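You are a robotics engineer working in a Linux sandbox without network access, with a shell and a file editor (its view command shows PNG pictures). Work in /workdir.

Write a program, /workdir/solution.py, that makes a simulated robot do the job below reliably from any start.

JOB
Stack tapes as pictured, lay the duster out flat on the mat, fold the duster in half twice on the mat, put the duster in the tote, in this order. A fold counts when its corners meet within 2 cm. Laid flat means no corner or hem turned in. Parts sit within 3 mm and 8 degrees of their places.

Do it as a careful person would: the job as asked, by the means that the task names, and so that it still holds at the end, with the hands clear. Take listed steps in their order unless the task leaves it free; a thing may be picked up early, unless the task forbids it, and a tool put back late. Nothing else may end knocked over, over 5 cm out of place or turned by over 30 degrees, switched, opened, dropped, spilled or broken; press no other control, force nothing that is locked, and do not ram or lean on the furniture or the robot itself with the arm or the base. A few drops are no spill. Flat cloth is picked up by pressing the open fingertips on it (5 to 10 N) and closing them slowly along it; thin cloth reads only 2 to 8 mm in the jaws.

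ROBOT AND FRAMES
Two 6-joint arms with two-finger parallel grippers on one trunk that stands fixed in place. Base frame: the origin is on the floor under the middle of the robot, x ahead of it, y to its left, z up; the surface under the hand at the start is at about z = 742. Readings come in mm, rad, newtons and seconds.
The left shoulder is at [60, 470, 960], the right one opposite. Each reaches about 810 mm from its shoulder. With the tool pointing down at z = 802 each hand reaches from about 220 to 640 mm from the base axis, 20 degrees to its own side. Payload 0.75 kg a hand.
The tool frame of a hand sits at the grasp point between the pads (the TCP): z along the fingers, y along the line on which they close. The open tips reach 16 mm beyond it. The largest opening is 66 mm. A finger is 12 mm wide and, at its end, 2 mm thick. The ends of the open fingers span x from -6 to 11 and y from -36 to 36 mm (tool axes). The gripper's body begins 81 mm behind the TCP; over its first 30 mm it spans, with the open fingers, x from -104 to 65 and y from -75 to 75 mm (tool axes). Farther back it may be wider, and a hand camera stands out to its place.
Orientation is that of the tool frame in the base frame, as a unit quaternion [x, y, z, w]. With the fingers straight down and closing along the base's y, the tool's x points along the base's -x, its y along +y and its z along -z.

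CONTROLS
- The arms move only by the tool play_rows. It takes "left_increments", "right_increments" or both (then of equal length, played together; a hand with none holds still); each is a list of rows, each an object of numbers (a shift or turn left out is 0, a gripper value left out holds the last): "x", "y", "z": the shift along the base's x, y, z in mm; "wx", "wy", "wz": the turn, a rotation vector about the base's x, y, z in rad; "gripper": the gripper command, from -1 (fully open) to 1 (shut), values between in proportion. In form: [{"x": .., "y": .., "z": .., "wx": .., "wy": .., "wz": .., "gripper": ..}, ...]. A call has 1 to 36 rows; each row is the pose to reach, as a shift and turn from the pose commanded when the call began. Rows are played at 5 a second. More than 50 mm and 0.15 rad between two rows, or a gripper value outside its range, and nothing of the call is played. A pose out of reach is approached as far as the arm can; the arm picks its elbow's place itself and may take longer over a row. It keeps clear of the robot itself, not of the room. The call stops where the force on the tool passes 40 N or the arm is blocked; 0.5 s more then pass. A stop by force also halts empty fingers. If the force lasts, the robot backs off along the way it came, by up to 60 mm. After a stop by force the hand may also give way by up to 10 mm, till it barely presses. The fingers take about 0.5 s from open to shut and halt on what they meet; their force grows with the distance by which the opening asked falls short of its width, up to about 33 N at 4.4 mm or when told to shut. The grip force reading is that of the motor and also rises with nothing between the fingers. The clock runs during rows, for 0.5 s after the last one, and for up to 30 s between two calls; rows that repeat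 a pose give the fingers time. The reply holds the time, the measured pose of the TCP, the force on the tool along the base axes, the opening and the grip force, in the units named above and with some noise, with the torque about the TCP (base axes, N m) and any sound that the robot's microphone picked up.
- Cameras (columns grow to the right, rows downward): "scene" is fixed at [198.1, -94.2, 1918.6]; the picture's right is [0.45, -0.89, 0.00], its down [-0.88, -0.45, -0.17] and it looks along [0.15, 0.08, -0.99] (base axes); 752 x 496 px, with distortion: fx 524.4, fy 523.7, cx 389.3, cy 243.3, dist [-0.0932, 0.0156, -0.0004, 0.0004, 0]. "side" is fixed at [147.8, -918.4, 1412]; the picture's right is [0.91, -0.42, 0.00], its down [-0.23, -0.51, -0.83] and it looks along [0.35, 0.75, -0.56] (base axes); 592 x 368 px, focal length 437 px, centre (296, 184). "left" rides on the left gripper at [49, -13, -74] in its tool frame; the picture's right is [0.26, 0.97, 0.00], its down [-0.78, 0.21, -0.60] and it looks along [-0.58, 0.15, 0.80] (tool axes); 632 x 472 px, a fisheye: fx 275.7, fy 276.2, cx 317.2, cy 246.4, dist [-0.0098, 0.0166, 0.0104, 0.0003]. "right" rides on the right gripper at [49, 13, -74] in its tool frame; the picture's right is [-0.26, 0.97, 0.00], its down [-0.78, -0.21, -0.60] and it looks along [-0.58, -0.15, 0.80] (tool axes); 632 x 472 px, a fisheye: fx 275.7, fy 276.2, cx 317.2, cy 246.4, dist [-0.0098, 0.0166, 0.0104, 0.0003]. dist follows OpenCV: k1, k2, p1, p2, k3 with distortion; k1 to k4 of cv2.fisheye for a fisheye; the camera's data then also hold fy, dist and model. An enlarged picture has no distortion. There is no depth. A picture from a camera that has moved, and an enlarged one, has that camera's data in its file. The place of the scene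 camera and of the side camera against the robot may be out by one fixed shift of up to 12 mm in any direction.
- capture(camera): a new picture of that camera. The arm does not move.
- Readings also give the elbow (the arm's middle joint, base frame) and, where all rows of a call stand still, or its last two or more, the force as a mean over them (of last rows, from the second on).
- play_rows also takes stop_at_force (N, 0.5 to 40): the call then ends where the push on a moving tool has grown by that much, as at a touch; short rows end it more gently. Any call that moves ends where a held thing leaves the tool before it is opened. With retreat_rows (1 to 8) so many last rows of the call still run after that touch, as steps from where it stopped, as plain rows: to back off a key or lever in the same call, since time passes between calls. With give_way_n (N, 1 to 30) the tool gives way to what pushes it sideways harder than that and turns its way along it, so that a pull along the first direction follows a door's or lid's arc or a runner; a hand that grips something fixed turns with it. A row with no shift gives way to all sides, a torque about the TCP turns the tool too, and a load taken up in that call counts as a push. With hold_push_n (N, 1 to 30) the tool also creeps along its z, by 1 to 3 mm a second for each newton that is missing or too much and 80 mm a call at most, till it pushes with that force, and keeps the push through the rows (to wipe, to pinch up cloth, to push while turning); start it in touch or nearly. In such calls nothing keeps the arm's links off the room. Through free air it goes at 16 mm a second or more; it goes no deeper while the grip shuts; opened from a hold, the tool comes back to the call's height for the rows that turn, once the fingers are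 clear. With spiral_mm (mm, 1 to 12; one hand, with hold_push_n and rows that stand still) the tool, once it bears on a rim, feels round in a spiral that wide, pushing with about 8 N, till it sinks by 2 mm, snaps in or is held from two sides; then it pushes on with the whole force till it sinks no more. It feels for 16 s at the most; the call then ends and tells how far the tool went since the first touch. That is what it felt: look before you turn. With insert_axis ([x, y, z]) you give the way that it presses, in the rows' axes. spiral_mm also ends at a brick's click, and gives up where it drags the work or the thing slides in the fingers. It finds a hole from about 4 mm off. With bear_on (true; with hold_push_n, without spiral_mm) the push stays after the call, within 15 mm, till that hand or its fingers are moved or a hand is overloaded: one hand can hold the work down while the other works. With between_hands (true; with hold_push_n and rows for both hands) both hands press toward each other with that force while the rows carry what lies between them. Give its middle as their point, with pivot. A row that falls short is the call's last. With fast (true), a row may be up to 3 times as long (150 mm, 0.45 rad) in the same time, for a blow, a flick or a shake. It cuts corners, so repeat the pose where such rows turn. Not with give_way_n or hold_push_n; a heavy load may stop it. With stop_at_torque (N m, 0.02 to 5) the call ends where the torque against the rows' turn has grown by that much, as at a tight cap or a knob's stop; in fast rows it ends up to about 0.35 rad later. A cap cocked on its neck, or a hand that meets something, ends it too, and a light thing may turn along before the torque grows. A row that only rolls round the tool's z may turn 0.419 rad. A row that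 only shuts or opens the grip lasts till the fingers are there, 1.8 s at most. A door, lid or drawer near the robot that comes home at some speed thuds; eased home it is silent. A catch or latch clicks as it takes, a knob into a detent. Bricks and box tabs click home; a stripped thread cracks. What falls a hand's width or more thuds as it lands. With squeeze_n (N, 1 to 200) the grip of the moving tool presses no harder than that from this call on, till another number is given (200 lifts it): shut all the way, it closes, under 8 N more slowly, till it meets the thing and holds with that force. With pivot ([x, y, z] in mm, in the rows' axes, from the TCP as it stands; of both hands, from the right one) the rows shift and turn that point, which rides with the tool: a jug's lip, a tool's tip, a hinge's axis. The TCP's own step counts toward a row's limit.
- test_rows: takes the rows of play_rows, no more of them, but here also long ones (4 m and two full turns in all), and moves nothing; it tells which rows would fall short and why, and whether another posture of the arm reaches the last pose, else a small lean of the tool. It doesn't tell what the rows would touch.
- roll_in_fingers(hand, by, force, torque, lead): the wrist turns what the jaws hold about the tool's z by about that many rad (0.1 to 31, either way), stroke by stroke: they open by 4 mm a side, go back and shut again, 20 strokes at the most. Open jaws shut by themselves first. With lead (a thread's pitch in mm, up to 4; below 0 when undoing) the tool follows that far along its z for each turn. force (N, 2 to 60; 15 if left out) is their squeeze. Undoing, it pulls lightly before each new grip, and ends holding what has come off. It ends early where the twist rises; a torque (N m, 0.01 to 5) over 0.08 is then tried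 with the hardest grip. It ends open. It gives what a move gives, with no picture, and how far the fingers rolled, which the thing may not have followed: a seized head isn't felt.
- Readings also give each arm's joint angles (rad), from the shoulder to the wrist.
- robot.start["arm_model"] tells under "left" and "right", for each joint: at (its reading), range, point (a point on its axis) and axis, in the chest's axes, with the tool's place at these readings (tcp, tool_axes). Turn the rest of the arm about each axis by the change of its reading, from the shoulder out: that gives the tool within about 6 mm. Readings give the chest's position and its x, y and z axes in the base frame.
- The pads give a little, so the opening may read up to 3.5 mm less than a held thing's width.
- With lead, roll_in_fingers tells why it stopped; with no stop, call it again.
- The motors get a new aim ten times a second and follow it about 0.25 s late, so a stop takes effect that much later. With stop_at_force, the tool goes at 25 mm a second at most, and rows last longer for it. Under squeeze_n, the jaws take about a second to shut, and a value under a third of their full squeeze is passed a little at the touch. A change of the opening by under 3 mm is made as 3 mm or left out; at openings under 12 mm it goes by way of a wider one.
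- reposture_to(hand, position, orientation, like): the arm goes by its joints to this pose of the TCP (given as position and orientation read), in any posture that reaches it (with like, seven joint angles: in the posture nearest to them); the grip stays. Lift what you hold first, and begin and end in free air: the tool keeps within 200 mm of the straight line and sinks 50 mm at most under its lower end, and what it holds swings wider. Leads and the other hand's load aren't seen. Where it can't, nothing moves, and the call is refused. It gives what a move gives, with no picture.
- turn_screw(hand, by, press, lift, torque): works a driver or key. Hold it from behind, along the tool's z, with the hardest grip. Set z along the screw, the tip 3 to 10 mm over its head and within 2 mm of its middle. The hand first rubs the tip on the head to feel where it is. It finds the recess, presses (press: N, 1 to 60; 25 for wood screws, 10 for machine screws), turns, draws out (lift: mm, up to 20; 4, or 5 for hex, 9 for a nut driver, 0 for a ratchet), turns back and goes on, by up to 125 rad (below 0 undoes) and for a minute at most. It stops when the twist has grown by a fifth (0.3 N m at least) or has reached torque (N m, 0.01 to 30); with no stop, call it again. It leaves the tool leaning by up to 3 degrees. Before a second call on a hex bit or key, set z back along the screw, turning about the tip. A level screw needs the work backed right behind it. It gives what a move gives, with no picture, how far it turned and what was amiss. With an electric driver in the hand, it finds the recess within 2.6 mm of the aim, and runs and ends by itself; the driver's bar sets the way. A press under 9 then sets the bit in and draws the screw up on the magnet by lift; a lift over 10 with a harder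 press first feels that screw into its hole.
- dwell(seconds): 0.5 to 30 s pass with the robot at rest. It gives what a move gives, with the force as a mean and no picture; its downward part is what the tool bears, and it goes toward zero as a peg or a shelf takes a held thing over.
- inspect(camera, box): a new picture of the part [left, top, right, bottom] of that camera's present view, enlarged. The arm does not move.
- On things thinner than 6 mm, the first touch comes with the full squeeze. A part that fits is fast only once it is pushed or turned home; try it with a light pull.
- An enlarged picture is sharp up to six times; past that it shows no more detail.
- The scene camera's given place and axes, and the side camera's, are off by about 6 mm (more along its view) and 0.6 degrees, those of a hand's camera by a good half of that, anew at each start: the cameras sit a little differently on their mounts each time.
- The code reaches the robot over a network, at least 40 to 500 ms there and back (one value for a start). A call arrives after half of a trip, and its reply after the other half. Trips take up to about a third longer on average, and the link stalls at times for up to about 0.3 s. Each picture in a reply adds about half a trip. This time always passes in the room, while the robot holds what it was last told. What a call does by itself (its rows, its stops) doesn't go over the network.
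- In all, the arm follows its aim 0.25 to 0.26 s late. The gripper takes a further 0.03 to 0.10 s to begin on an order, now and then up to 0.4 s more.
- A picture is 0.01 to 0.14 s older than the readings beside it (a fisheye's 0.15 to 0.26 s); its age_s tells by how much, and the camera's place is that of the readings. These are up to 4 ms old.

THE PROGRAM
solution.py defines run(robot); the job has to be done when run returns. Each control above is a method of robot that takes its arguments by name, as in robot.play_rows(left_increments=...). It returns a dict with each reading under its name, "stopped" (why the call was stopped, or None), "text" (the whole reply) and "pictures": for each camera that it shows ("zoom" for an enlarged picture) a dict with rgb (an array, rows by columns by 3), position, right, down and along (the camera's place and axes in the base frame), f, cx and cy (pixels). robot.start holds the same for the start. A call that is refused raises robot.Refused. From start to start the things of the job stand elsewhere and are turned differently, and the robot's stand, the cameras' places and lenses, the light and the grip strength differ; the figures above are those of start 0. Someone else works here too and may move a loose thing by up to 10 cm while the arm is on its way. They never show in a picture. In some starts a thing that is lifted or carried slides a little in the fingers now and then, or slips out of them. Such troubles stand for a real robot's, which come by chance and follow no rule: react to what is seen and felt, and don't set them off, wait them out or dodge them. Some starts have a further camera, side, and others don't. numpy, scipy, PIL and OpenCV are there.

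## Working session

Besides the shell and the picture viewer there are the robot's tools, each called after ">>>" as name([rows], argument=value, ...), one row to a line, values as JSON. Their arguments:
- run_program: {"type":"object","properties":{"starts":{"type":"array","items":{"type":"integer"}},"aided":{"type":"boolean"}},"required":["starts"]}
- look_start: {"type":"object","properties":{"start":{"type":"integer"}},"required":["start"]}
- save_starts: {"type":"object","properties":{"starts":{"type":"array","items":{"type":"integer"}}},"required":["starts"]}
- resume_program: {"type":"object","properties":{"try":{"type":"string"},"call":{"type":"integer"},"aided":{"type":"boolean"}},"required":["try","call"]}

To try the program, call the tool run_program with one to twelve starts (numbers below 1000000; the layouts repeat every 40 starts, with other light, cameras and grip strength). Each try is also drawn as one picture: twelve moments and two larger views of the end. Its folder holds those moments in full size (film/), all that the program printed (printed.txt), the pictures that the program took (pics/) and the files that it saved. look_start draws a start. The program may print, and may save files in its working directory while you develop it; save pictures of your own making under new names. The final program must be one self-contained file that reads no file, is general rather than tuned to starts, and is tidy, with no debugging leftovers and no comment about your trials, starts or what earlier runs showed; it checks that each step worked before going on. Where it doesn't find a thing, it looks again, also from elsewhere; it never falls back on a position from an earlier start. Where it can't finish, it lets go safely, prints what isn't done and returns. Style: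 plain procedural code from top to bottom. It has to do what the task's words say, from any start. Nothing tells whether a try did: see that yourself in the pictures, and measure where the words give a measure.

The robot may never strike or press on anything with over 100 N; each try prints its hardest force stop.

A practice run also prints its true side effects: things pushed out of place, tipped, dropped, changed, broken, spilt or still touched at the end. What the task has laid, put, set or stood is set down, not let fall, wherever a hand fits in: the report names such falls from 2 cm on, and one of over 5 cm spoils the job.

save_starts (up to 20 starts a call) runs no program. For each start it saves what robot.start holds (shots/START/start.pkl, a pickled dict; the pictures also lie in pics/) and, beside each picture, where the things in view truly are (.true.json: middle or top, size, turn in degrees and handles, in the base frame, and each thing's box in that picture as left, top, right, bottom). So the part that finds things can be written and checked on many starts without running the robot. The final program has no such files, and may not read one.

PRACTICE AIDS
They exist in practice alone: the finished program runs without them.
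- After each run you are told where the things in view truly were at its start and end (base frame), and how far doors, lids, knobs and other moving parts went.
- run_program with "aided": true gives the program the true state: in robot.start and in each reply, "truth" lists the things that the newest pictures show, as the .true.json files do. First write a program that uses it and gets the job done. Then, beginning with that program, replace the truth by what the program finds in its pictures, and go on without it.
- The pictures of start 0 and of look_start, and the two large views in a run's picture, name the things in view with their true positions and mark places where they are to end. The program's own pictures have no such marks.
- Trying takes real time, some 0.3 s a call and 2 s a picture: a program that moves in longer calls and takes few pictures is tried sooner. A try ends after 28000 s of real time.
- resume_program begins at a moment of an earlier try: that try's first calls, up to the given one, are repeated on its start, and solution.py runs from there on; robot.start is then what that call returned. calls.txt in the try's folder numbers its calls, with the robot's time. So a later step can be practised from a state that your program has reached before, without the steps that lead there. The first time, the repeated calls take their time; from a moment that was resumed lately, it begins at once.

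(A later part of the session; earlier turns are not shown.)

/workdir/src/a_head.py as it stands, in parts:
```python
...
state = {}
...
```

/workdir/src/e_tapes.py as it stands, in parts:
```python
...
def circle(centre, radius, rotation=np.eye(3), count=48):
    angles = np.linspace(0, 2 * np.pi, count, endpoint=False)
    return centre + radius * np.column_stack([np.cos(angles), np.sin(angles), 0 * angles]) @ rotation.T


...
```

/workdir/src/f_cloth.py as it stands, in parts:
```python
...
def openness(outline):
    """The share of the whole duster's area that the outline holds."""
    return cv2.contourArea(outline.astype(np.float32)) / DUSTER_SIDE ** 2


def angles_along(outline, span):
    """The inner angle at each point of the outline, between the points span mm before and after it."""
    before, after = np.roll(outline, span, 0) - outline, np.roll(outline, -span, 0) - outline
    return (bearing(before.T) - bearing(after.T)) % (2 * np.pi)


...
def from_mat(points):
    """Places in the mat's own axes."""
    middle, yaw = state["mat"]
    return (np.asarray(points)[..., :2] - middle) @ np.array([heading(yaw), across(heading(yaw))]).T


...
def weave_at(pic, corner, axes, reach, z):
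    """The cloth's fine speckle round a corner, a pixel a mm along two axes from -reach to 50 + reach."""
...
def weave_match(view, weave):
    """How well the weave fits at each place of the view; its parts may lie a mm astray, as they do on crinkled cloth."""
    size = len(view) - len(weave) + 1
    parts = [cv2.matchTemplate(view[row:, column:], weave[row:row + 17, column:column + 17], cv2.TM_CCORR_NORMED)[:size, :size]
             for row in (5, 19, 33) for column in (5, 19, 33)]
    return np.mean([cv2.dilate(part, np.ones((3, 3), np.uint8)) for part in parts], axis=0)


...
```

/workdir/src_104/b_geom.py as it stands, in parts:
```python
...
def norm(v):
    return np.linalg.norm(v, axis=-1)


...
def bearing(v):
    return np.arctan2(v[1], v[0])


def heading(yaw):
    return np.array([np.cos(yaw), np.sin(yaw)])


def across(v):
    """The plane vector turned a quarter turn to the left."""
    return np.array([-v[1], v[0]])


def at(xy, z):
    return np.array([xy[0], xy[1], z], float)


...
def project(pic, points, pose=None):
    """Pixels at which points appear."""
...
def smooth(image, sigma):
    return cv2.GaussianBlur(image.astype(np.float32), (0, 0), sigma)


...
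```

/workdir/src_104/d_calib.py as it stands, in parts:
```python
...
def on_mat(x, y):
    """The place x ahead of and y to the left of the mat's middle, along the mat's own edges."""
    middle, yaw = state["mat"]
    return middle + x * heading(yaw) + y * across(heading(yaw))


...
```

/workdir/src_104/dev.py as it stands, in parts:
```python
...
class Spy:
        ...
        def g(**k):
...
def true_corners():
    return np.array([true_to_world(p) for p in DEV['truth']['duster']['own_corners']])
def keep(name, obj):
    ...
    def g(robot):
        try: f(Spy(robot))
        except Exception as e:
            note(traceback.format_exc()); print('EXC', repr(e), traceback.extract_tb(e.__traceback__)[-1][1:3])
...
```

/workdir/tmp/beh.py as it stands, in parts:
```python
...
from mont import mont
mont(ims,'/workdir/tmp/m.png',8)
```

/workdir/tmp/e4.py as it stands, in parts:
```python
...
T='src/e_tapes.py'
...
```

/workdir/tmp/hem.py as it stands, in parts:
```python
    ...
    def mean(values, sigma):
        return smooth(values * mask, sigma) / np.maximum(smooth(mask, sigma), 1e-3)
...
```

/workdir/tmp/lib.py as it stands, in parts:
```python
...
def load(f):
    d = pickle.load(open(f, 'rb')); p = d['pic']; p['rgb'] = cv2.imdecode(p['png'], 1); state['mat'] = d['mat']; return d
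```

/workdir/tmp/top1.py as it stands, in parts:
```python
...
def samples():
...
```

```bash
cd /workdir; cat tmp/lib.py; cat tmp/top3.py; grep -E "top corner|SEEN|REP (F1|F2|END|NUD)" runs/107_start200/notes.txt runs/107_start217/notes.txt runs/107_start213/notes.txt -h | cut -c1-150; ls runs/107_start200/*p_top* runs/107_start217/*p_top* runs/107_start213/*p_top*
```

```text
import sys, glob, pickle
src = ''.join(open(f).read() for f in sorted(glob.glob('/workdir/src/[a-z]_*.py'))) + open('/workdir/src/dev.py').read()
exec(compile(src, 'src', 'exec'))
def note(*a): pass
def load(f):
    d = pickle.load(open(f, 'rb')); p = d['pic']; p['rgb'] = cv2.imdecode(p['png'], 1); state['mat'] = d['mat']; return d
exec(open('/workdir/tmp/lib.py').read())
S=pickle.load(open('/workdir/tmp/top2.pkl','rb'))
def top_old(d): return at(d['place'],0) if d['t20']>0.3 else at(d['place']+3*d['axes'].sum(0),13)
def top_new(d):
    curl=np.clip((0.55-d['t20'])/0.35,0,1); return at(d['place']+9*curl**2*d['axes'].sum(0),14*curl)
def ext_old(d):
    o=d['outline']; t=bearing(-d['axes'].sum(0)); return [at(o[(o@heading(t+a)).argmax()],0) for a in (-0.4,0.4)]
def ext_new(d,lim=2.2):
    o=d['outline']; t=bearing(-d['axes'].sum(0)); ang=angles_along(o,5)
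    sharp=(ang<lim)&(ang<=np.roll(ang,1))&(ang<=np.roll(ang,-1))&(norm(o-d['corner'])<45)
    return [at(p,0) for p in [o[(o@heading(t)).argmax()],*o[sharp]]]
def spread_(p): p=np.array(p); return norm(p[:,None]-p).max()
for hem in ('far','near'):
    rows=[]
    for d in S:
        if d['hem']!=hem: continue
        state['mat']=d['mat']; t=d['true']; true=spread_(t)
        below=[at(t[1] if hem=='near' else t[np.argmin(t[:2,2])],0)] if from_mat(d['corner'])[1]>-260 else []
        rows.append((d['name'],true,spread_(t[:,:2]),spread_([top_old(d)]+ext_old(d)+below),spread_([top_new(d)]+ext_old(d)+below),spread_([top_new(d)]+ext_new(d)+below),len(ext_new(d)),len(below)))
    r=np.array([x[1:6] for x in rows]); ok=r[:,0]<60
    print(hem,len(r),'rms',[round(float(np.sqrt(np.mean((r[ok,k]-r[ok,0])**2))),1) for k in (2,3,4)],'bias',[round(float(np.median(r[ok,k]-r[ok,0])),1) for k in (2,3,4)])
    for x in sorted(rows,key=lambda x:x[1]):
        if hem=='far' or max(x[1],x[5])>17: print(x[0],'true %.0f 2d %.0f | %.0f %.0f %.0f'%x[1:6],x[6:])
[734 1311s 2088r] REP F1 2-1 [-29. -16.] z [0. 8.] 3-4 [-6.  3.] z [ 9. 12.] pairs 34 7
[735 1311s 2089r] top corner near score 0.63 fine 0.29 [-146.1   33.4] box [-145.9   35.6]
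[735 1311s 2089r] SEEN spread 12 below [16.  9.  9.]
[736 1311s 2090r] top corner near score 0.54 fine 0.59 [ 112.7 -135.2] box [ 116.3 -135.1]
[736 1311s 2090r] SEEN spread 13 below [12.  1.  1.]
[737 1311s 2091r] top corner near score 0.63 fine 0.27 [-146.1   33.4] box [-145.9   35.6]
[782 1372s 2221r] REP F2 (-30 -17  3) ( 14 -13  3) (  8 -11  8) z1 0 all 44 at [  0. -50.]
[783 1372s 2222r] top corner far score 0.71 fine 0.44 [ 15.3 -46.8] box [  6.5 -68.1]
[783 1372s 2222r] SEEN spread 17 below [16.  3.  3.]
[817 1433s 2365r] REP END (-32 -17  5) (  3 -14  9) ( -8  -6 15) z1 2 all 36 at [ -29. -421.]
[818 1433s 2366r] top corner far score 0.66 fine 0.51 [ -21.8 -416.9] box [ -31.9 -430.6]
[818 1433s 2366r] SEEN spread 8 below False
[340 690s 1036r] REP F1 2-1 [-4.  3.] z [0. 5.] 3-4 [-4.  1.] z [0. 8.] pairs 7 9
[341 690s 1037r] top corner near score 0.72 fine 0.77 [111.9 166.8] box [108.3 173.9]
[341 690s 1037r] SEEN spread 8 below [7. 2. 2.]
[342 690s 1039r] top corner near score 0.81 fine 0.69 [-163.2    9.7] box [-165.7   16.3]
[342 690s 1039r] SEEN spread 5 below [0. 5. 5.]
[343 690s 1040r] top corner near score 0.81 fine 0.71 [-163.2    9.7] box [-165.7   16.3]
[389 768s 1230r] REP F2 ( -4   3  4) (  0  -1  9) (-17  -4 22) z1 1 all 27 at [-77.  57.]
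[390 768s 1231r] top corner far score 0.74 fine 0.47 [-86.2  57.2] box [-79.7  60. ]
[390 768s 1231r] SEEN spread 12 below [11.  2.  3.]
[425 833s 1420r] REP END ( -0  -5 19) (  3   6 17) (-21  11 26) z1 14 all 27 at [ 104. -419.]
[426 833s 1421r] top corner far score 0.57 fine 0.46 [ 121.8 -410.5] box [ 116.9 -420.6]
[426 833s 1421r] SEEN spread 23 below False
[304 492s 664r] REP F1 2-1 [ 3. -4.] z [2. 7.] 3-4 [3. 1.] z [0. 8.] pairs 7 9
[305 492s 665r] top corner near score 0.80 fine 0.67 [-172.    13.6] box [-174.8   13.2]
[305 492s 665r] SEEN spread 3 below [3. 3. 3.]
[306 492s 666r] top corner near score 0.82 fine 0.73 [  74.  -176.4] box [  69.  -182.7]
[306 492s 666r] SEEN spread 5 below [5. 5. 5.]
[307 492s 667r] top corner near score 0.80 fine 0.68 [-172.    13.6] box [-174.8   13.2]
[342 544s 755r] top corner near score 0.81 fine 0.73 [-179.4   32.7] box [-179.4   32.7]
[342 544s 755r] SEEN spread 2 below False
[343 544s 756r] top corner near score 0.85 fine 0.82 [  55.  -180.3] box [  65.1 -185.7]
[343 544s 756r] SEEN spread 14 below False
[344 544s 757r] top corner near score 0.81 fine 0.74 [-179.4   32.7] box [-179.4   32.7]
[515 844s 1400r] REP F1 2-1 [-3. -5.] z [1. 7.] 3-4 [9. 0.] z [0. 7.] pairs 8 11
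[516 844s 1401r] top corner near score 0.53 fine 0.19 [-172.4    3.5] box [-176.5    2.6]
[516 844s 1401r] SEEN spread 20 below [22.  4.]
[517 844s 1402r] top corner near score 0.84 fine 0.71 [  81.5 -170.9] box [  77.6 -178. ]
[517 844s 1402r] SEEN spread 4 below [7. 3. 3.]
[518 844s 1403r] top corner near score 0.54 fine 0.18 [-172.4    3.5] box [-176.5    2.6]
[554 897s 1516r] top corner near score 0.57 fine 0.29 [-176.6    8.9] box [-178.6    7.8]
[554 897s 1516r] SEEN spread 12 below False
[555 897s 1517r] top corner near score 0.84 fine 0.76 [  84.  -169.2] box [  77.5 -179.3]
[555 897s 1517r] SEEN spread 8 below False
[556 897s 1518r] top corner near score 0.57 fine 0.30 [-177.4    9.5] box [-178.6    7.8]
[602 960s 1669r] REP F2 ( -9   5  2) ( 15   2  0) (  2   3  8) z1 1 all 24 at [-48. -84.]
[603 960s 1670r] top corner far score 0.67 fine 0.41 [-52.7 -94.3] box [-39.  -98.3]
[603 960s 1670r] SEEN spread 17 below [ 9. 15. 15.]
[635 1010s 1798r] REP END (  0   0  4) ( 20  -2  2) (  1   5  9) z1 2 all 21 at [ -29. -410.]
[636 1010s 1799r] top corner far score 0.72 fine 0.52 [ -40.1 -411.1] box [ -37.1 -431.3]
[636 1010s 1799r] SEEN spread 24 below False
[647 1024s 1831r] REP NUD ( -1   0  4) ( 20  -2  2) (  6  -0 11) z1 2 all 21 at [ -28. -411.]
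[648 1024s 1832r] top corner far score 0.75 fine 0.72 [ -32.3 -418.8] box [ -29.9 -431.7]
[648 1024s 1832r] SEEN spread 14 below False
runs/107_start200/735_p_top.pkl
runs/107_start200/736_p_top.pkl
runs/107_start200/737_p_top.pkl
runs/107_start200/783_p_top.pkl
runs/107_start200/818_p_top.pkl
runs/107_start213/305_p_top.pkl
runs/107_start213/306_p_top.pkl
runs/107_start213/307_p_top.pkl
runs/107_start213/342_p_top.pkl
runs/107_start213/343_p_top.pkl
runs/107_start213/344_p_top.pkl
runs/107_start213/516_p_top.pkl
runs/107_start213/517_p_top.pkl
runs/107_start213/518_p_top.pkl
runs/107_start213/554_p_top.pkl
runs/107_start213/555_p_top.pkl
runs/107_start213/556_p_top.pkl
runs/107_start213/603_p_top.pkl
runs/107_start213/636_p_top.pkl
runs/107_start213/648_p_top.pkl
runs/107_start217/341_p_top.pkl
runs/107_start217/342_p_top.pkl
runs/107_start217/343_p_top.pkl
runs/107_start217/390_p_top.pkl
runs/107_start217/426_p_top.pkl
```

```bash
cd /workdir; cat > tmp/top4.py <<'E'
exec(open('/workdir/tmp/lib.py').read())
ims=[]
for f in sys.argv[1:]:
    d=load(f); pic=d['pic']; im=pic['rgb'].copy()
    c=np.array([at(on_mat(*(np.array(p[:2])-d['truth']['mat']['top'][:2])),p[2]) for p in d['truth']['duster']['own_corners']])
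    px=project(pic,c)
    for p,q in zip(px,c):
        cv2.circle(im,tuple(int(x) for x in p),4,(255,0,0),1); cv2.putText(im,'%d'%(q[2]-743),(int(p[0])+5,int(p[1])),0,0.4,(0,0,255),1)
    m=project(pic,at(d['corner'],745)[None])[0].astype(int); h=150
    im=np.pad(im,((h,h),(h,h),(0,0)))[m[1]:m[1]+2*h,m[0]:m[0]+2*h]
    im=cv2.resize(im,(450,450),interpolation=cv2.INTER_CUBIC); cv2.putText(im,f[14:26],(5,15),0,0.5,(255,255,255),1); ims.append(im)
while len(ims)%3: ims.append(np.zeros_like(ims[0]))
cv2.imwrite('tmp/m.png',np.vstack([np.hstack(ims[i:i+3]) for i in range(0,len(ims),3)])[...,::-1])
E
python3 tmp/top4.py runs/107_start200/{736,783,818}_p_top.pkl runs/107_start217/390_p_top.pkl runs/107_start213/{603,648}_p_top.pkl
```

```text
(no output)
```

View /workdir/tmp/m.png

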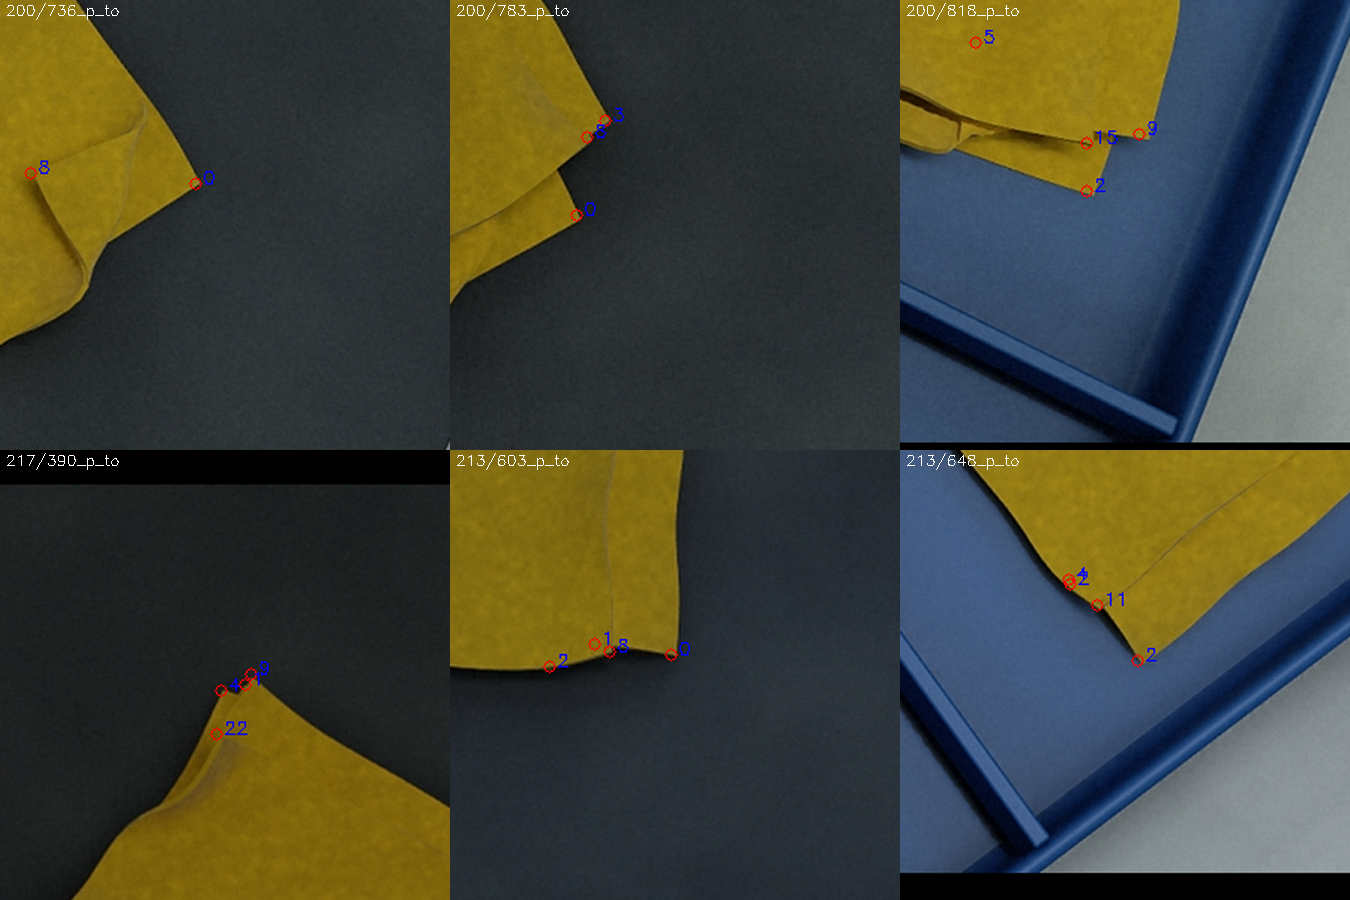

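```bash
cd /workdir; cat tmp/top2.py | head -40; cat src/a_head.py; ls runs/10[2-7]_*/*p_top.pkl | wc -l
```

```text
exec(open('/workdir/tmp/top1.py').read().split("if __name__")[0])
S=samples(); g3=[(a,b) for a in (5,19,33) for b in (5,19,33)]; f=parts(17,g3,3); out=[]
for d in S:
    best=(0,)
    for angle in np.radians(np.arange(-15,16,3)):
        turned=d['axes']@np.array([heading(angle),across(heading(angle))]); view=weave_at(d['pic'],d['corner'],turned,36,d['z'])
        for w in d['weave'][d['hem']]+[w.T.copy() for w in d['weave'][d['hem']]]:
            s=f(view,w); r,c=np.unravel_index(s.argmax(),s.shape)
            if s.max()>best[0]: best=(s.max(),r,c,turned,view,w)
    sc,r,c,turned,view,w=best
    if sc<0.32: continue
    place=d['corner']+np.array([r-36,c-36])@turned
    t20=cv2.matchTemplate(view[r:r+28,c:c+28],w[4:24,4:24],cv2.TM_CCORR_NORMED).max()
    t12=cv2.matchTemplate(view[r:r+18,c:c+18],w[3:15,3:15],cv2.TM_CCORR_NORMED).max()
    t=d['true']; k=0
    if d['hem']=='far' and abs(t[0,2]-t[1,2])<4: k=int(norm(t[1,:2]-place)<norm(t[0,:2]-place))
    e=turned@(t[k,:2]-place); d.update(place=place,t20=t20,t12=t12,sc=sc,e=e,zt=t[k,2]-t[:,2].min(),turned=turned); out.append(d)
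pickle.dump([{k:v for k,v in d.items() if k not in('pic','weave')} for d in out],open('/workdir/tmp/top2.pkl','wb'))
for d in sorted(out,key=lambda d:d['t20']):
    if d['t20']<0.5 or norm(d['e'])>8: print(d['name'],d['hem'][0],'sc %.2f t20 %.2f t12 %.2f'%(d['sc'],d['t20'],d['t12']),d['e'].round(),'z %.0f'%d['zt'])
"""Stack four tape rolls on the tote's peg, spread the duster, fold it twice and put it in the tote.

Lengths are mm, angles rad. A pose is a pair (position, rotation matrix). The mat is the common
reference: the scene camera and both arms are calibrated against its edges, and all places below
are in that frame unless they are called "read" (as the motors report them).
"""
import cv2
import numpy as np
from scipy.ndimage import gaussian_filter1d, map_coordinates
from scipy.optimize import least_squares, minimize
from scipy.spatial.transform import Rotation

HANDS = ("left", "right")
OTHER = {"left": "right", "right": "left"}
SIDE = {"left": 1.0, "right": -1.0}
UP = np.array([0.0, 0.0, 1.0])

MAT_Z = 742.0
MAT_HALF = np.array([180.0, 190.0])
TOTE_HALF, TOTE_FLOOR_Z, TOTE_RIM_Z = np.array([160.0, 115.0]), 744.0, 765.0
COMPARTMENT_X = 45.0                    # the middle of the tote's free compartment, along its long side
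PEG_OFFSET, PEG_TOP_Z, PEG_TOP_RADIUS = 116.0, 824.0, 11.3
TAPE_ORDER = ("black", "red", "green", "yellow")        # from the bottom up, as the leaflet pictures it
TAPE_RADIUS, TAPE_HEIGHT, CORE_RADIUS = 29.0, 19.0, 17.6
DUSTER_SIDE, TWILL_PITCH = 316.0, 13.7  # the pitch of the weave's diagonal ribs is taken along a hem
UPPER_ARM, FOREARM, WRIST_TO_TCP = 305.9, 300.0, 199.7
OPENING = 66.0
BODY_FRONT_X, BODY_TOP_Z = 175.0, 860.0
GRIPPER_HULL = np.array([(x, side * y, z) for side in (-1, 1) for x, y, z in
                         ((65, 78, -81), (-20, 78, -81), (-109, 35, -81), (75, 20, -70), (10, 55, -55), (60, 60, -150))])
GRIP_MARGIN = 8.0                       # how far outside the cloth's edge the outer finger lands
HEM_SPAN, PLEAT_SPAN = 28.0, 60.0       # the narrow opening stands a hem up uncreased; the wide one takes a stiff pleat
INSET = 30                              # a hem is held this far from its corner, which a grip would leave curled
WIDE_HOLD = 215                         # held closer together than this, a hem lets the duster's sides fall in
TAB = 12.0                              # how far a held edge falls beyond the fingers when they let go
HANG = 302.0                            # how much of the duster hangs below a held hem
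FOLD_SKEW = 0.6                         # how far the folded duster's long side is turned from straight ahead
MEET = 20.0                             # how close the corners of a fold have to lie
TIME_LIMIT = 4500.0                     # s; no new fold is begun after this
FOLD_TIME = 1300.0                      # s that it may take to get a good fold, with the attempts that fail
TIP = np.array([5.0, 0.0, 16.0])        # midway between the fingertips, in the tool frame

state = {}


class Unfinished(Exception):
    """A step cannot be completed."""


242
```

```bash
cd /workdir; cat tmp/top1.py | head -30; nproc
```

```text
exec(open('/workdir/tmp/lib.py').read())
import re, os, ast
def samples():
    out=[]
    for f in sorted(glob.glob('/workdir/runs/10[234]_*/*_p_top.pkl')+glob.glob('/workdir/runs/094_*/*_p_top.pkl')):
        d=load(f); n=int(os.path.basename(f).split('_')[0]); dr=os.path.dirname(f)
        if 'duster' not in d['truth'] or 'hem' not in d: continue
        flat=None
        for l in open(dr+'/notes.txt'):
            m=re.match(r'\[(\d+) .*?\] FLAT (\[\[.*\]\])',l)
            if m and int(m[1])<n: flat=np.array(ast.literal_eval(m[2]))
        DEV['truth']=d['truth']; c=true_corners(); o=np.argsort(flat[:,0])
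        ids=o[:2] if d['hem']=='near' else o[2:]
        if d['hem']=='near':
            top=min(ids,key=lambda i:norm(c[i,:2]-d['corner'])); low=min(o[2:],key=lambda i:norm(c[i,:2]-d['corner'])); grp=[top,low]
        else:
            top=max(ids,key=lambda i:c[i,2]+norm(c[i,:2]-d['corner'])/4); low=[i for i in ids if i!=top][0]; grp=[top,low,*o[:2]]
        cl=[g for g in sorted(glob.glob(dr+'/*_cloth.pkl')) if int(os.path.basename(g).split('_')[0])<n][-1]
        d['outline']=pickle.load(open(cl,'rb'))['outline']
        d['z']=MAT_Z+5 if d['hem']=='near' else (MAT_Z+9 if from_mat(d['corner'])[1]>-260 else TOTE_FLOOR_Z+9)
        d['true']=c[grp]; d['name']=dr[-12:].replace('/runs/','').replace('start','')+'/%d'%n
        out.append(d)
    return out
def rigid(view,w):
    return cv2.matchTemplate(view[10:,10:],w[10:,10:],cv2.TM_CCORR_NORMED)
def parts(size,starts,pool):
    def f(view,w):
        n=view.shape[0]-50+1; s=0
        for a,b in starts:
            m=cv2.matchTemplate(view[a:,b:],w[a:a+size,b:b+size],cv2.TM_CCORR_NORMED)[:n,:n]
2
```

```bash
cd /workdir; sed -i "s#glob.glob('/workdir/runs/10\[234\]_\*/\*_p_top.pkl')+glob.glob('/workdir/runs/094_\*/\*_p_top.pkl')#glob.glob('/workdir/runs/10[2347]_*/*_p_top.pkl')#" tmp/top1.py
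cat > tmp/top5.py <<'E'
exec(open('/workdir/tmp/top1.py').read().split("def rigid")[0])
S=samples(); out=[]; seen=set()
for d in S:
    key=(d['name'].split('/')[0], tuple(d['true'].round().ravel()))
    if key in seen: continue
    seen.add(key)
    best=(0,)
    for angle in np.radians(np.arange(-15,16,3)):
        turned=d['axes']@np.array([heading(angle),across(heading(angle))]); view=weave_at(d['pic'],d['corner'],turned,36,d['z'])
        for w in d['weave'][d['hem']]+[w.T.copy() for w in d['weave'][d['hem']]]:
            s=weave_match(view,w); r,c=np.unravel_index(s.argmax(),s.shape)
            if s.max()>best[0]: best=(s.max(),r,c,turned,view,w)
    sc,r,c,turned,view,w=best
    place=d['corner']+np.array([r-36,c-36])@turned
    t20=cv2.matchTemplate(view[r:r+28,c:c+28],w[4:24,4:24],cv2.TM_CCORR_NORMED).max()
    t12=cv2.matchTemplate(view[r:r+18,c:c+18],w[3:15,3:15],cv2.TM_CCORR_NORMED).max()
    P=[cv2.matchTemplate(view[r+a:r+a+19,c+b:c+b+19][:19,:19],w[a+1:a+18,b+1:b+18],cv2.TM_CCORR_NORMED).max() for a in (4,18,31) for b in (4,18,31)]
    steps=np.arange(-5,50,0.5); pl=place+steps[:,None,None]*turned[0]+steps[None,:,None]*turned[1]
    px=project(d['pic'],np.insert(pl.reshape(-1,2),2,d['z'],axis=1)).reshape(pl.shape).astype(np.float32)
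    col=cv2.remap(d['pic']['rgb'].astype(np.float32),px,None,cv2.INTER_LINEAR)
    t=d['true']; k=0
    if d['hem']=='far' and abs(t[0,2]-t[1,2])<4: k=int(norm(t[1,:2]-place)<norm(t[0,:2]-place))
    e=turned@(t[k,:2]-place); d.update(place=place,t20=t20,t12=t12,sc=sc,e=e,zt=t[k,2]-t[:,2].min(),turned=turned,P=P,col=col.astype(np.uint8)); out.append(d)
pickle.dump([{k:v for k,v in d.items() if k not in('pic','weave')} for d in out],open('/workdir/tmp/top5.pkl','wb'))
print(len(out))
E
time python3 tmp/top5.py
cat > tmp/top6.py <<'E'
exec(open('/workdir/tmp/lib.py').read())
S=[d for d in pickle.load(open('/workdir/tmp/top5.pkl','rb')) if d['sc']>0.32]
def crease(d):
    col=d['col'].astype(np.float32); sh=smooth(np.log(col[...,:2].sum(2)+5),1.2); g=np.hypot(*np.gradient(sh))*2
    return np.percentile(g[26:90,26:90],99)
for d in S: d['cr']=crease(d); d['err']=norm(np.r_[d['e'],0])
for d in sorted(S,key=lambda d:-d['cr']):
    if d['cr']>0.035 or d['err']>8 or d['zt']>14: print(d['name'],d['hem'][0],'sc %.2f t20 %.2f t12 %.2f cr %.3f'%(d['sc'],d['t20'],d['t12'],d['cr']),d['e'].round(),'z %.0f'%d['zt'])
print(len(S), np.percentile([d['cr'] for d in S],[10,50,75,90]))
E
python3 tmp/top6.py
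```

```text
217
104_167/690 n sc 0.50 t20 0.49 t12 0.42 cr 1.456 [10.  7.] z 26
103_127/554 n sc 0.53 t20 0.21 t12 0.30 cr 1.133 [11. 13.] z 13
104_171/616 n sc 0.54 t20 0.19 t12 0.15 cr 0.830 [12.  8.] z 0
107_200/736 n sc 0.54 t20 0.59 t12 0.00 cr 0.702 [29. 26.] z 8
104_167/302 n sc 0.57 t20 0.20 t12 0.28 cr 0.551 [9. 7.] z 6
107_216/363 n sc 0.66 t20 0.29 t12 0.25 cr 0.501 [7. 6.] z 14
107_201/818 f sc 0.60 t20 0.19 t12 0.17 cr 0.481 [5. 8.] z 14
107_201/804 f sc 0.61 t20 0.16 t12 0.26 cr 0.394 [4. 9.] z 12
103_124/350 n sc 0.50 t20 0.20 t12 0.55 cr 0.367 [8. 4.] z 0
103_127/378 f sc 0.43 t20 0.26 t12 0.24 cr 0.334 [ 6. 21.] z 13
104_166/629 f sc 0.39 t20 0.24 t12 0.38 cr 0.308 [24. 19.] z 17
107_210/407 n sc 0.57 t20 0.48 t12 0.41 cr 0.294 [8. 4.] z 7
104_166/665 f sc 0.59 t20 0.17 t12 0.34 cr 0.279 [21. 20.] z 20
107_210/644 n sc 0.35 t20 0.41 t12 0.44 cr 0.274 [16. -4.] z 2
107_201/769 f sc 0.44 t20 0.30 t12 0.34 cr 0.267 [5. 9.] z 12
103_133/394 f sc 0.57 t20 0.28 t12 0.47 cr 0.244 [8. 2.] z 11
103_129/399 f sc 0.46 t20 0.17 t12 0.36 cr 0.211 [-1. 23.] z 16
107_206/1002 f sc 0.72 t20 0.36 t12 0.27 cr 0.205 [14. 14.] z 13
104_120/376 f sc 0.36 t20 0.19 t12 0.09 cr 0.198 [1. 9.] z 17
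107_206/985 f sc 0.46 t20 0.17 t12 0.29 cr 0.187 [13. 19.] z 13
103_123/334 f sc 0.51 t20 0.19 t12 0.28 cr 0.162 [20.  3.] z 13
104_177/637 n sc 0.33 t20 0.29 t12 0.23 cr 0.159 [ 9. -0.] z 0
107_206/949 f sc 0.35 t20 0.28 t12 0.22 cr 0.153 [16. 19.] z 12
104_120/329 n sc 0.55 t20 0.09 t12 0.16 cr 0.136 [7. 9.] z 2
104_163/455 n sc 0.56 t20 0.72 t12 0.75 cr 0.132 [12.  3.] z 3
107_209/355 f sc 0.65 t20 0.12 t12 0.19 cr 0.121 [12.  4.] z 19
104_164/379 n sc 0.56 t20 0.28 t12 0.61 cr 0.118 [17. 16.] z 0
104_165/486 n sc 0.54 t20 0.17 t12 0.40 cr 0.104 [1. 7.] z 5
103_133/563 f sc 0.68 t20 0.51 t12 0.39 cr 0.096 [6. 3.] z 3
104_167/691 n sc 0.54 t20 0.41 t12 0.37 cr 0.080 [ 0. 12.] z 13
107_206/332 f sc 0.66 t20 0.26 t12 0.24 cr 0.072 [3. 9.] z 16
107_206/902 n sc 0.34 t20 0.25 t12 0.39 cr 0.066 [-4.  9.] z 9
104_162/499 f sc 0.61 t20 0.38 t12 0.24 cr 0.065 [4. 3.] z 5
104_163/552 n sc 0.38 t20 0.42 t12 0.57 cr 0.063 [1. 1.] z 2
107_217/390 f sc 0.74 t20 0.47 t12 0.32 cr 0.062 [ 9. 10.] z 21
104_163/456 n sc 0.35 t20 0.29 t12 0.34 cr 0.062 [ 8. -4.] z 10
103_133/598 f sc 0.79 t20 0.61 t12 0.51 cr 0.060 [7. 2.] z 4
104_171/306 n sc 0.70 t20 0.57 t12 0.69 cr 0.060 [4. 2.] z 0
103_130/359 f sc 0.37 t20 0.20 t12 0.46 cr 0.057 [ 7. -3.] z 9
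107_210/643 n sc 0.75 t20 0.40 t12 0.19 cr 0.057 [ 4. 10.] z 16
/102_88/396 n sc 0.63 t20 0.50 t12 0.75 cr 0.049 [-0.  2.] z 5
/102_85/315 n sc 0.52 t20 0.23 t12 0.33 cr 0.048 [15. 10.] z 2
107_203/336 f sc 0.58 t20 0.28 t12 0.19 cr 0.048 [5. 5.] z 9
107_209/307 n sc 0.68 t20 0.50 t12 0.52 cr 0.047 [ 3. -1.] z 8
104_162/452 n sc 0.71 t20 0.33 t12 0.26 cr 0.046 [12.  2.] z 0
/102_84/388 n sc 0.71 t20 0.22 t12 0.39 cr 0.045 [6. 7.] z 19
103_137/536 n sc 0.56 t20 0.34 t12 0.34 cr 0.045 [ 4. -1.] z 6
107_206/603 n sc 0.64 t20 0.41 t12 0.48 cr 0.043 [ 6. 10.] z 0
104_165/571 f sc 0.61 t20 0.33 t12 0.31 cr 0.043 [11. -1.] z 15
107_217/426 f sc 0.57 t20 0.46 t12 0.42 cr 0.043 [13.  7.] z 12
107_200/735 n sc 0.63 t20 0.29 t12 0.44 cr 0.043 [-0.  4.] z 3
104_165/487 n sc 0.55 t20 0.22 t12 0.36 cr 0.043 [10.  6.] z 12
107_210/740 f sc 0.75 t20 0.54 t12 0.56 cr 0.043 [0. 3.] z 8
107_219/784 n sc 0.75 t20 0.69 t12 0.62 cr 0.043 [-1. -2.] z 1
104_177/636 n sc 0.69 t20 0.41 t12 0.33 cr 0.042 [10. 12.] z 14
107_217/342 n sc 0.81 t20 0.69 t12 0.79 cr 0.042 [-1.  2.] z 8
/102_81/479 n sc 0.51 t20 0.39 t12 0.51 cr 0.042 [-1. -0.] z 2
107_212/552 f sc 0.61 t20 0.43 t12 0.60 cr 0.042 [8. 2.] z 9
107_204/484 n sc 0.80 t20 0.69 t12 0.68 cr 0.042 [2. 2.] z 1
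/102_85/316 n sc 0.65 t20 0.60 t12 0.43 cr 0.042 [11.  3.] z 4
/102_85/363 f sc 0.74 t20 0.74 t12 0.77 cr 0.042 [-3.  1.] z 10
107_203/288 n sc 0.47 t20 0.43 t12 0.25 cr 0.041 [ 0. -5.] z 14
104_165/269 n sc 0.73 t20 0.41 t12 0.32 cr 0.041 [8. 2.] z 8
103_127/333 n sc 0.67 t20 0.56 t12 0.55 cr 0.041 [-4.  3.] z 9
/102_83/539 n sc 0.64 t20 0.49 t12 0.37 cr 0.041 [-1.  5.] z 2
104_165/523 n sc 0.59 t20 0.27 t12 0.33 cr 0.040 [-2.  8.] z 6
103_122/380 n sc 0.69 t20 0.29 t12 0.20 cr 0.040 [5. 4.] z 12
107_201/721 n sc 0.69 t20 0.35 t12 0.16 cr 0.040 [ 4. -0.] z 5
107_213/516 n sc 0.53 t20 0.19 t12 0.28 cr 0.039 [6. 3.] z 7
107_210/691 f sc 0.49 t20 0.45 t12 0.61 cr 0.039 [4. 4.] z 12
107_203/287 n sc 0.70 t20 0.45 t12 0.19 cr 0.039 [1. 3.] z 3
/102_86/429 n sc 0.67 t20 0.74 t12 0.77 cr 0.039 [-7.  1.] z 6
107_213/342 n sc 0.81 t20 0.73 t12 0.65 cr 0.039 [ 1. -1.] z 6
107_213/554 n sc 0.57 t20 0.29 t12 0.53 cr 0.039 [4. 1.] z 9
103_123/501 n sc 0.81 t20 0.81 t12 0.80 cr 0.039 [ 3. -3.] z 5
103_123/502 n sc 0.82 t20 0.72 t12 0.78 cr 0.039 [0. 7.] z 3
107_206/526 n sc 0.79 t20 0.51 t12 0.64 cr 0.039 [0. 2.] z 3
107_216/616 f sc 0.63 t20 0.62 t12 0.83 cr 0.038 [5. 2.] z 7
/102_93/346 n sc 0.73 t20 0.63 t12 0.52 cr 0.038 [-1. -1.] z 12
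104_164/595 n sc 0.67 t20 0.48 t12 0.21 cr 0.038 [1. 1.] z 6
107_216/533 n sc 0.71 t20 0.44 t12 0.53 cr 0.038 [-3.  2.] z 7
107_203/351 f sc 0.78 t20 0.75 t12 0.64 cr 0.038 [3. 3.] z 7
104_165/524 n sc 0.62 t20 0.40 t12 0.34 cr 0.038 [-2.  7.] z 2
107_213/305 n sc 0.80 t20 0.67 t12 0.52 cr 0.038 [-1.  1.] z 8
103_137/535 n sc 0.79 t20 0.47 t12 0.44 cr 0.038 [9. 4.] z 0
107_206/348 f sc 0.66 t20 0.18 t12 0.28 cr 0.038 [2. 9.] z 13
103_133/515 n sc 0.78 t20 0.50 t12 0.51 cr 0.038 [6. 6.] z 7
107_201/425 n sc 0.78 t20 0.52 t12 0.62 cr 0.038 [3. 6.] z 2
104_120/516 n sc 0.77 t20 0.78 t12 0.73 cr 0.038 [ 3. -3.] z 2
103_127/334 n sc 0.74 t20 0.68 t12 0.62 cr 0.038 [ 2. -0.] z 5
104_163/551 n sc 0.56 t20 0.31 t12 0.47 cr 0.038 [7. 3.] z 3
/102_93/345 n sc 0.65 t20 0.61 t12 0.67 cr 0.038 [ 0. -2.] z 14
107_219/305 n sc 0.86 t20 0.82 t12 0.81 cr 0.038 [-3. -0.] z 0
104_164/425 f sc 0.48 t20 0.45 t12 0.49 cr 0.038 [ 3. -4.] z 8
107_206/564 n sc 0.79 t20 0.65 t12 0.71 cr 0.038 [1. 2.] z 2
104_120/596 f sc 0.73 t20 0.52 t12 0.66 cr 0.037 [2. 2.] z 1
103_133/346 n sc 0.74 t20 0.51 t12 0.47 cr 0.037 [-0.  2.] z 3
104_162/513 f sc 0.71 t20 0.59 t12 0.43 cr 0.037 [4. 1.] z 7
107_206/284 n sc 0.74 t20 0.52 t12 0.37 cr 0.037 [3. 0.] z 9
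107_212/503 n sc 0.73 t20 0.47 t12 0.24 cr 0.037 [-4.  2.] z 5
107_200/783 f sc 0.71 t20 0.44 t12 0.27 cr 0.037 [1. 3.] z 8
104_120/563 f sc 0.70 t20 0.45 t12 0.70 cr 0.037 [1. 3.] z 5
103_126/540 n sc 0.75 t20 0.63 t12 0.75 cr 0.037 [4. 2.] z 6
104_164/380 n sc 0.72 t20 0.71 t12 0.74 cr 0.037 [-1.  6.] z 4
104_165/620 f sc 0.66 t20 0.71 t12 0.75 cr 0.037 [ 7. -1.] z 8
107_209/308 n sc 0.83 t20 0.76 t12 0.61 cr 0.037 [ 5. 10.] z 2
107_201/722 n sc 0.59 t20 0.38 t12 0.42 cr 0.037 [9. 7.] z 11
103_129/353 n sc 0.71 t20 0.67 t12 0.77 cr 0.037 [3. 6.] z 1
103_123/286 n sc 0.81 t20 0.70 t12 0.74 cr 0.037 [ 0. -0.] z 11
107_217/341 n sc 0.72 t20 0.77 t12 0.77 cr 0.037 [ 8. -6.] z 5
/102_86/428 n sc 0.68 t20 0.36 t12 0.43 cr 0.037 [9. 6.] z 0
104_175/612 n sc 0.75 t20 0.48 t12 0.23 cr 0.037 [1. 5.] z 17
107_213/555 n sc 0.84 t20 0.76 t12 0.74 cr 0.036 [-3.  3.] z 5
107_216/325 n sc 0.62 t20 0.37 t12 0.23 cr 0.036 [4. 2.] z 8
104_175/369 n sc 0.78 t20 0.64 t12 0.65 cr 0.036 [-0.  0.] z 6
104_120/515 n sc 0.82 t20 0.58 t12 0.56 cr 0.036 [ 1. -0.] z 4
107_206/602 n sc 0.80 t20 0.53 t12 0.49 cr 0.036 [1. 2.] z 2
/102_81/440 n sc 0.76 t20 0.78 t12 0.78 cr 0.036 [ 0. -2.] z 2
104_162/453 n sc 0.87 t20 0.90 t12 0.85 cr 0.036 [-2.  1.] z 3
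104_168/409 n sc 0.76 t20 0.66 t12 0.72 cr 0.036 [-4.  2.] z 6
103_124/491 n sc 0.71 t20 0.45 t12 0.39 cr 0.036 [ 7. -1.] z 18
104_161/306 n sc 0.84 t20 0.65 t12 0.64 cr 0.036 [-2.  2.] z 4
104_175/660 f sc 0.54 t20 0.27 t12 0.24 cr 0.036 [1. 1.] z 12
104_166/582 n sc 0.54 t20 0.13 t12 0.24 cr 0.036 [3. 4.] z 20
104_166/581 n sc 0.69 t20 0.40 t12 0.37 cr 0.036 [ 5. -1.] z 0
104_168/381 n sc 0.74 t20 0.65 t12 0.72 cr 0.036 [-4.  3.] z 8
107_209/370 f sc 0.74 t20 0.40 t12 0.30 cr 0.036 [7. 2.] z 6
107_206/527 n sc 0.66 t20 0.47 t12 0.44 cr 0.036 [-1.  5.] z 4
103_129/354 n sc 0.81 t20 0.68 t12 0.73 cr 0.036 [ 4. -4.] z 0
107_219/832 f sc 0.50 t20 0.39 t12 0.38 cr 0.036 [4. 2.] z 7
103_123/546 f sc 0.74 t20 0.56 t12 0.80 cr 0.036 [1. 6.] z 7
107_212/585 f sc 0.61 t20 0.58 t12 0.55 cr 0.036 [6. 3.] z 7
107_200/818 f sc 0.66 t20 0.51 t12 0.45 cr 0.036 [-0.  4.] z 13
107_216/581 f sc 0.62 t20 0.66 t12 0.80 cr 0.036 [5. 2.] z 7
107_204/485 n sc 0.83 t20 0.75 t12 0.76 cr 0.036 [3. 3.] z 20
103_123/560 f sc 0.81 t20 0.78 t12 0.80 cr 0.036 [-0.  5.] z 7
107_204/532 f sc 0.46 t20 0.52 t12 0.65 cr 0.036 [-0.  2.] z 9
107_203/386 f sc 0.78 t20 0.80 t12 0.74 cr 0.036 [3. 4.] z 11
104_168/395 n sc 0.76 t20 0.73 t12 0.85 cr 0.036 [-3.  2.] z 7
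103_130/313 n sc 0.81 t20 0.68 t12 0.65 cr 0.036 [1. 2.] z 12
104_165/270 n sc 0.69 t20 0.40 t12 0.48 cr 0.036 [ 0. -0.] z 1
107_201/424 n sc 0.66 t20 0.30 t12 0.27 cr 0.036 [6. 1.] z 3
103_133/611 f sc 0.75 t20 0.49 t12 0.44 cr 0.036 [5. 1.] z 3
107_213/603 f sc 0.67 t20 0.41 t12 0.69 cr 0.035 [8. 1.] z 8
104_171/307 n sc 0.70 t20 0.37 t12 0.35 cr 0.035 [ 1. -1.] z 0
107_209/403 f sc 0.81 t20 0.46 t12 0.39 cr 0.035 [8. 2.] z 8
104_165/607 f sc 0.64 t20 0.58 t12 0.76 cr 0.035 [ 9. -2.] z 7
107_206/565 n sc 0.65 t20 0.64 t12 0.63 cr 0.035 [-4.  4.] z 1
104_175/676 f sc 0.70 t20 0.42 t12 0.23 cr 0.035 [ 1. -2.] z 7
107_210/726 f sc 0.76 t20 0.47 t12 0.64 cr 0.035 [3. 2.] z 8
/102_83/501 n sc 0.81 t20 0.64 t12 0.76 cr 0.035 [-1. -1.] z 9
104_120/330 n sc 0.79 t20 0.78 t12 0.67 cr 0.035 [ 0. -0.] z 1
107_216/364 n sc 0.73 t20 0.47 t12 0.42 cr 0.035 [-3.  3.] z 0
/102_88/397 n sc 0.83 t20 0.63 t12 0.68 cr 0.035 [1. 3.] z 13
107_206/283 n sc 0.73 t20 0.35 t12 0.29 cr 0.035 [8. 6.] z 1
208 [0.  0.  0.  0.2]
real	0m19.326s
user	0m19.116s
sys	0m0.320s
```

```bash
cd /workdir; cat > tmp/top7.py <<'E'
exec(open('/workdir/tmp/lib.py').read())
S=[d for d in pickle.load(open('/workdir/tmp/top5.pkl','rb')) if d['sc']>0.32]
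def crease(d):
    col=d['col'].astype(np.float32); sh=smooth(np.log(col[...,:2].sum(2)+5),1.2); g=np.hypot(*np.gradient(sh))*2
    return np.percentile(g[26:90,26:90],99)
for d in S: d['cr']=crease(d)
G=[d for d in S if d['cr']<0.05]
for lo,hi in ((0.0,0.3),(0.3,0.42),(0.42,0.55),(0.55,0.7),(0.7,1)):
    g=[d for d in G if lo<=d['t20']<hi]; print(lo,len(g),np.mean([d['e'] for d in g],0),np.std([d['e'] for d in g],0),'z',np.mean([d['zt'] for d in g]).round(),np.std([d['zt'] for d in g]).round())
def top_a(d):
    curl=np.interp(d['t20'],(0.2,0.55),(1,0)); return at(d['place']+9*curl**2*d['axes'].sum(0),16*curl)
def top_b(d):
    if d['cr']>0.1: return at(d['place'],99)
    curl=max(np.interp(d['t20'],(0.2,0.7),(1,0)),np.interp(d['cr'],(0.045,0.07),(0,1))); return at(d['place']+(1+6*curl)*d['axes'].sum(0),6+8*curl)
def ext(d,push=0):
    o=d['outline']; t=bearing(-d['axes'].sum(0)); ang=angles_along(o,5); out=o[(o@heading(t)).argmax()]
    sharp=(ang<2.2)&(ang<=np.roll(ang,1))&(ang<=np.roll(ang,-1))&(norm(o-out)<42)
    return [at(p+push*heading(t),0) for p in [out,*o[sharp]]]
def spread_(p): p=np.array(p); return norm(p[:,None]-p).max()
for hem in ('far','near'):
    rows=[]
    for d in S:
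        if d['hem']!=hem: continue
        state['mat']=d['mat']; t=d['true']; true=spread_(t)
        if hem=='near': below=[at(t[1],0)]
        elif from_mat(d['corner'])[1]>-260:
            loc=t[2:,:2]@d['axes'].T; below=[at(loc.min(0)@d['axes'],0)]
        else: below=[]
        rows.append((d['name'],true,spread_(t[:,:2]),spread_([top_a(d)]+ext(d)+below),spread_([top_b(d)]+ext(d)+below),spread_([top_b(d)]+ext(d,2)+below),len(below),openness(d['outline'])))
    r=np.array([x[1:6] for x in rows]); good=r[:,0]<=20.5
    print(hem,len(r),good.sum())
    for k in (2,3,4):
        print(k,[(th,int((good&(r[:,k]<th)).sum()),int((~good&(r[:,k]<th)).sum())) for th in (13,14,15,16,17,18,19,20,22,23,25)])
    if hem=='far':
        for x in sorted(rows,key=lambda x:x[4]):
            if x[4]<24: print(x[0],'true %.0f 2d %.0f | %.0f %.0f %.0f'%x[1:6],x[6],'%.3f'%x[7])
E
python3 tmp/top7.py
```

```text
0.0 13 [4.2 4.4] [4.3 3.5] z 10.0 5.0
0.3 28 [4.9 2.4] [3.7 3.4] z 5.0 4.0
0.42 37 [2.1 2.2] [3.5 2.6] z 7.0 4.0
0.55 49 [1.5 1.1] [3.2 2.4] z 6.0 4.0
0.7 41 [1.2 1.6] [2.9 3. ] z 7.0 4.0
far 73 39
2 [(13, 18, 5), (14, 21, 6), (15, 23, 6), (16, 25, 9), (17, 27, 11), (18, 29, 12), (19, 30, 14), (20, 30, 17), (22, 33, 27), (23, 37, 28), (25, 38, 30)]
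3 [(13, 10, 1), (14, 13, 2), (15, 16, 3), (16, 17, 4), (17, 18, 6), (18, 21, 6), (19, 25, 10), (20, 26, 10), (22, 26, 17), (23, 29, 20), (25, 32, 21)]
4 [(13, 9, 1), (14, 11, 1), (15, 13, 2), (16, 15, 2), (17, 16, 5), (18, 19, 6), (19, 22, 7), (20, 25, 10), (22, 26, 15), (23, 26, 18), (25, 31, 21)]
107_203/386 true 13 2d 11 | 3 7 7 0 0.218
107_216/581 true 13 2d 13 | 6 8 9 1 0.250
/102_83/586 true 17 2d 17 | 2 9 9 1 0.263
/102_83/621 true 14 2d 14 | 7 10 11 0 0.232
104_162/513 true 23 2d 20 | 8 11 11 1 0.259
107_209/403 true 16 2d 16 | 6 11 12 0 0.250
104_175/416 true 18 2d 18 | 8 11 11 1 0.252
107_203/351 true 16 2d 16 | 10 11 11 1 0.251
107_209/370 true 18 2d 18 | 7 12 12 1 0.270
104_161/401 true 13 2d 8 | 10 12 13 0 0.238
103_133/611 true 15 2d 15 | 7 12 13 0 0.245
107_219/832 true 11 2d 11 | 8 13 13 1 0.249
104_175/676 true 20 2d 18 | 7 13 14 1 0.259
104_165/571 true 159 2d 159 | 12 13 14 1 0.242
107_212/552 true 9 2d 6 | 10 14 14 1 0.248
104_161/353 true 11 2d 9 | 12 15 15 1 0.250
104_120/563 true 11 2d 10 | 10 15 16 1 0.246
107_204/578 true 14 2d 10 | 12 15 16 0 0.252
107_200/818 true 36 2d 36 | 8 15 17 0 0.245
107_213/648 true 21 2d 21 | 14 16 16 0 0.252
104_164/425 true 13 2d 11 | 10 16 17 1 0.254
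103_133/598 true 14 2d 14 | 10 17 18 0 0.246
103_123/577 true 32 2d 31 | 16 17 17 1 0.262
104_165/620 true 102 2d 102 | 16 17 17 0 0.232
103_123/560 true 15 2d 14 | 16 17 17 1 0.265
107_206/348 true 19 2d 17 | 20 18 19 1 0.257
107_210/691 true 20 2d 20 | 14 18 19 1 0.247
103_133/563 true 22 2d 22 | 4 18 18 1 0.266
107_219/868 true 17 2d 17 | 15 18 19 0 0.232
107_219/354 true 16 2d 15 | 16 18 19 1 0.247
107_203/336 true 14 2d 13 | 18 19 19 1 0.248
104_167/350 true 12 2d 11 | 13 19 20 1 0.257
107_210/740 true 25 2d 24 | 16 19 19 0 0.222
107_216/628 true 31 2d 31 | 17 19 19 0 0.214
107_217/390 true 27 2d 18 | 12 19 20 1 0.251
107_212/585 true 18 2d 17 | 17 20 21 0 0.234
107_200/783 true 44 2d 44 | 20 20 21 1 0.255
107_213/603 true 24 2d 24 | 17 20 21 1 0.265
/102_85/363 true 178 2d 177 | 20 21 22 1 0.247
104_175/451 true 22 2d 22 | 21 21 21 0 0.234
107_216/616 true 29 2d 29 | 20 22 22 0 0.214
103_123/546 true 21 2d 20 | 19 22 22 1 0.261
104_165/607 true 102 2d 102 | 20 22 22 0 0.230
107_204/565 true 17 2d 15 | 17 22 24 0 0.245
107_217/426 true 27 2d 26 | 23 23 23 0 0.234
103_130/359 true 17 2d 17 | 26 23 23 1 0.252
104_175/711 true 25 2d 25 | 21 23 24 0 0.231
107_206/332 true 19 2d 14 | 22 23 23 1 0.254
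107_210/726 true 32 2d 32 | 21 23 23 0 0.229
104_175/660 true 16 2d 14 | 23 23 24 1 0.251
104_120/596 true 25 2d 25 | 22 24 24 0 0.238
107_204/532 true 20 2d 15 | 18 24 26 1 0.253
104_161/388 true 20 2d 18 | 22 24 24 0 0.242
near 135 124
2 [(13, 91, 3), (14, 98, 4), (15, 100, 5), (16, 102, 5), (17, 108, 7), (18, 112, 7), (19, 114, 8), (20, 117, 8), (22, 122, 8), (23, 123, 9), (25, 124, 9)]
3 [(13, 58, 0), (14, 79, 1), (15, 87, 2), (16, 92, 2), (17, 98, 4), (18, 102, 4), (19, 105, 4), (20, 107, 4), (22, 114, 5), (23, 114, 5), (25, 114, 6)]
4 [(13, 57, 0), (14, 69, 1), (15, 84, 1), (16, 91, 2), (17, 95, 4), (18, 99, 4), (19, 103, 4), (20, 104, 4), (22, 112, 5), (23, 114, 5), (25, 114, 5)]
```

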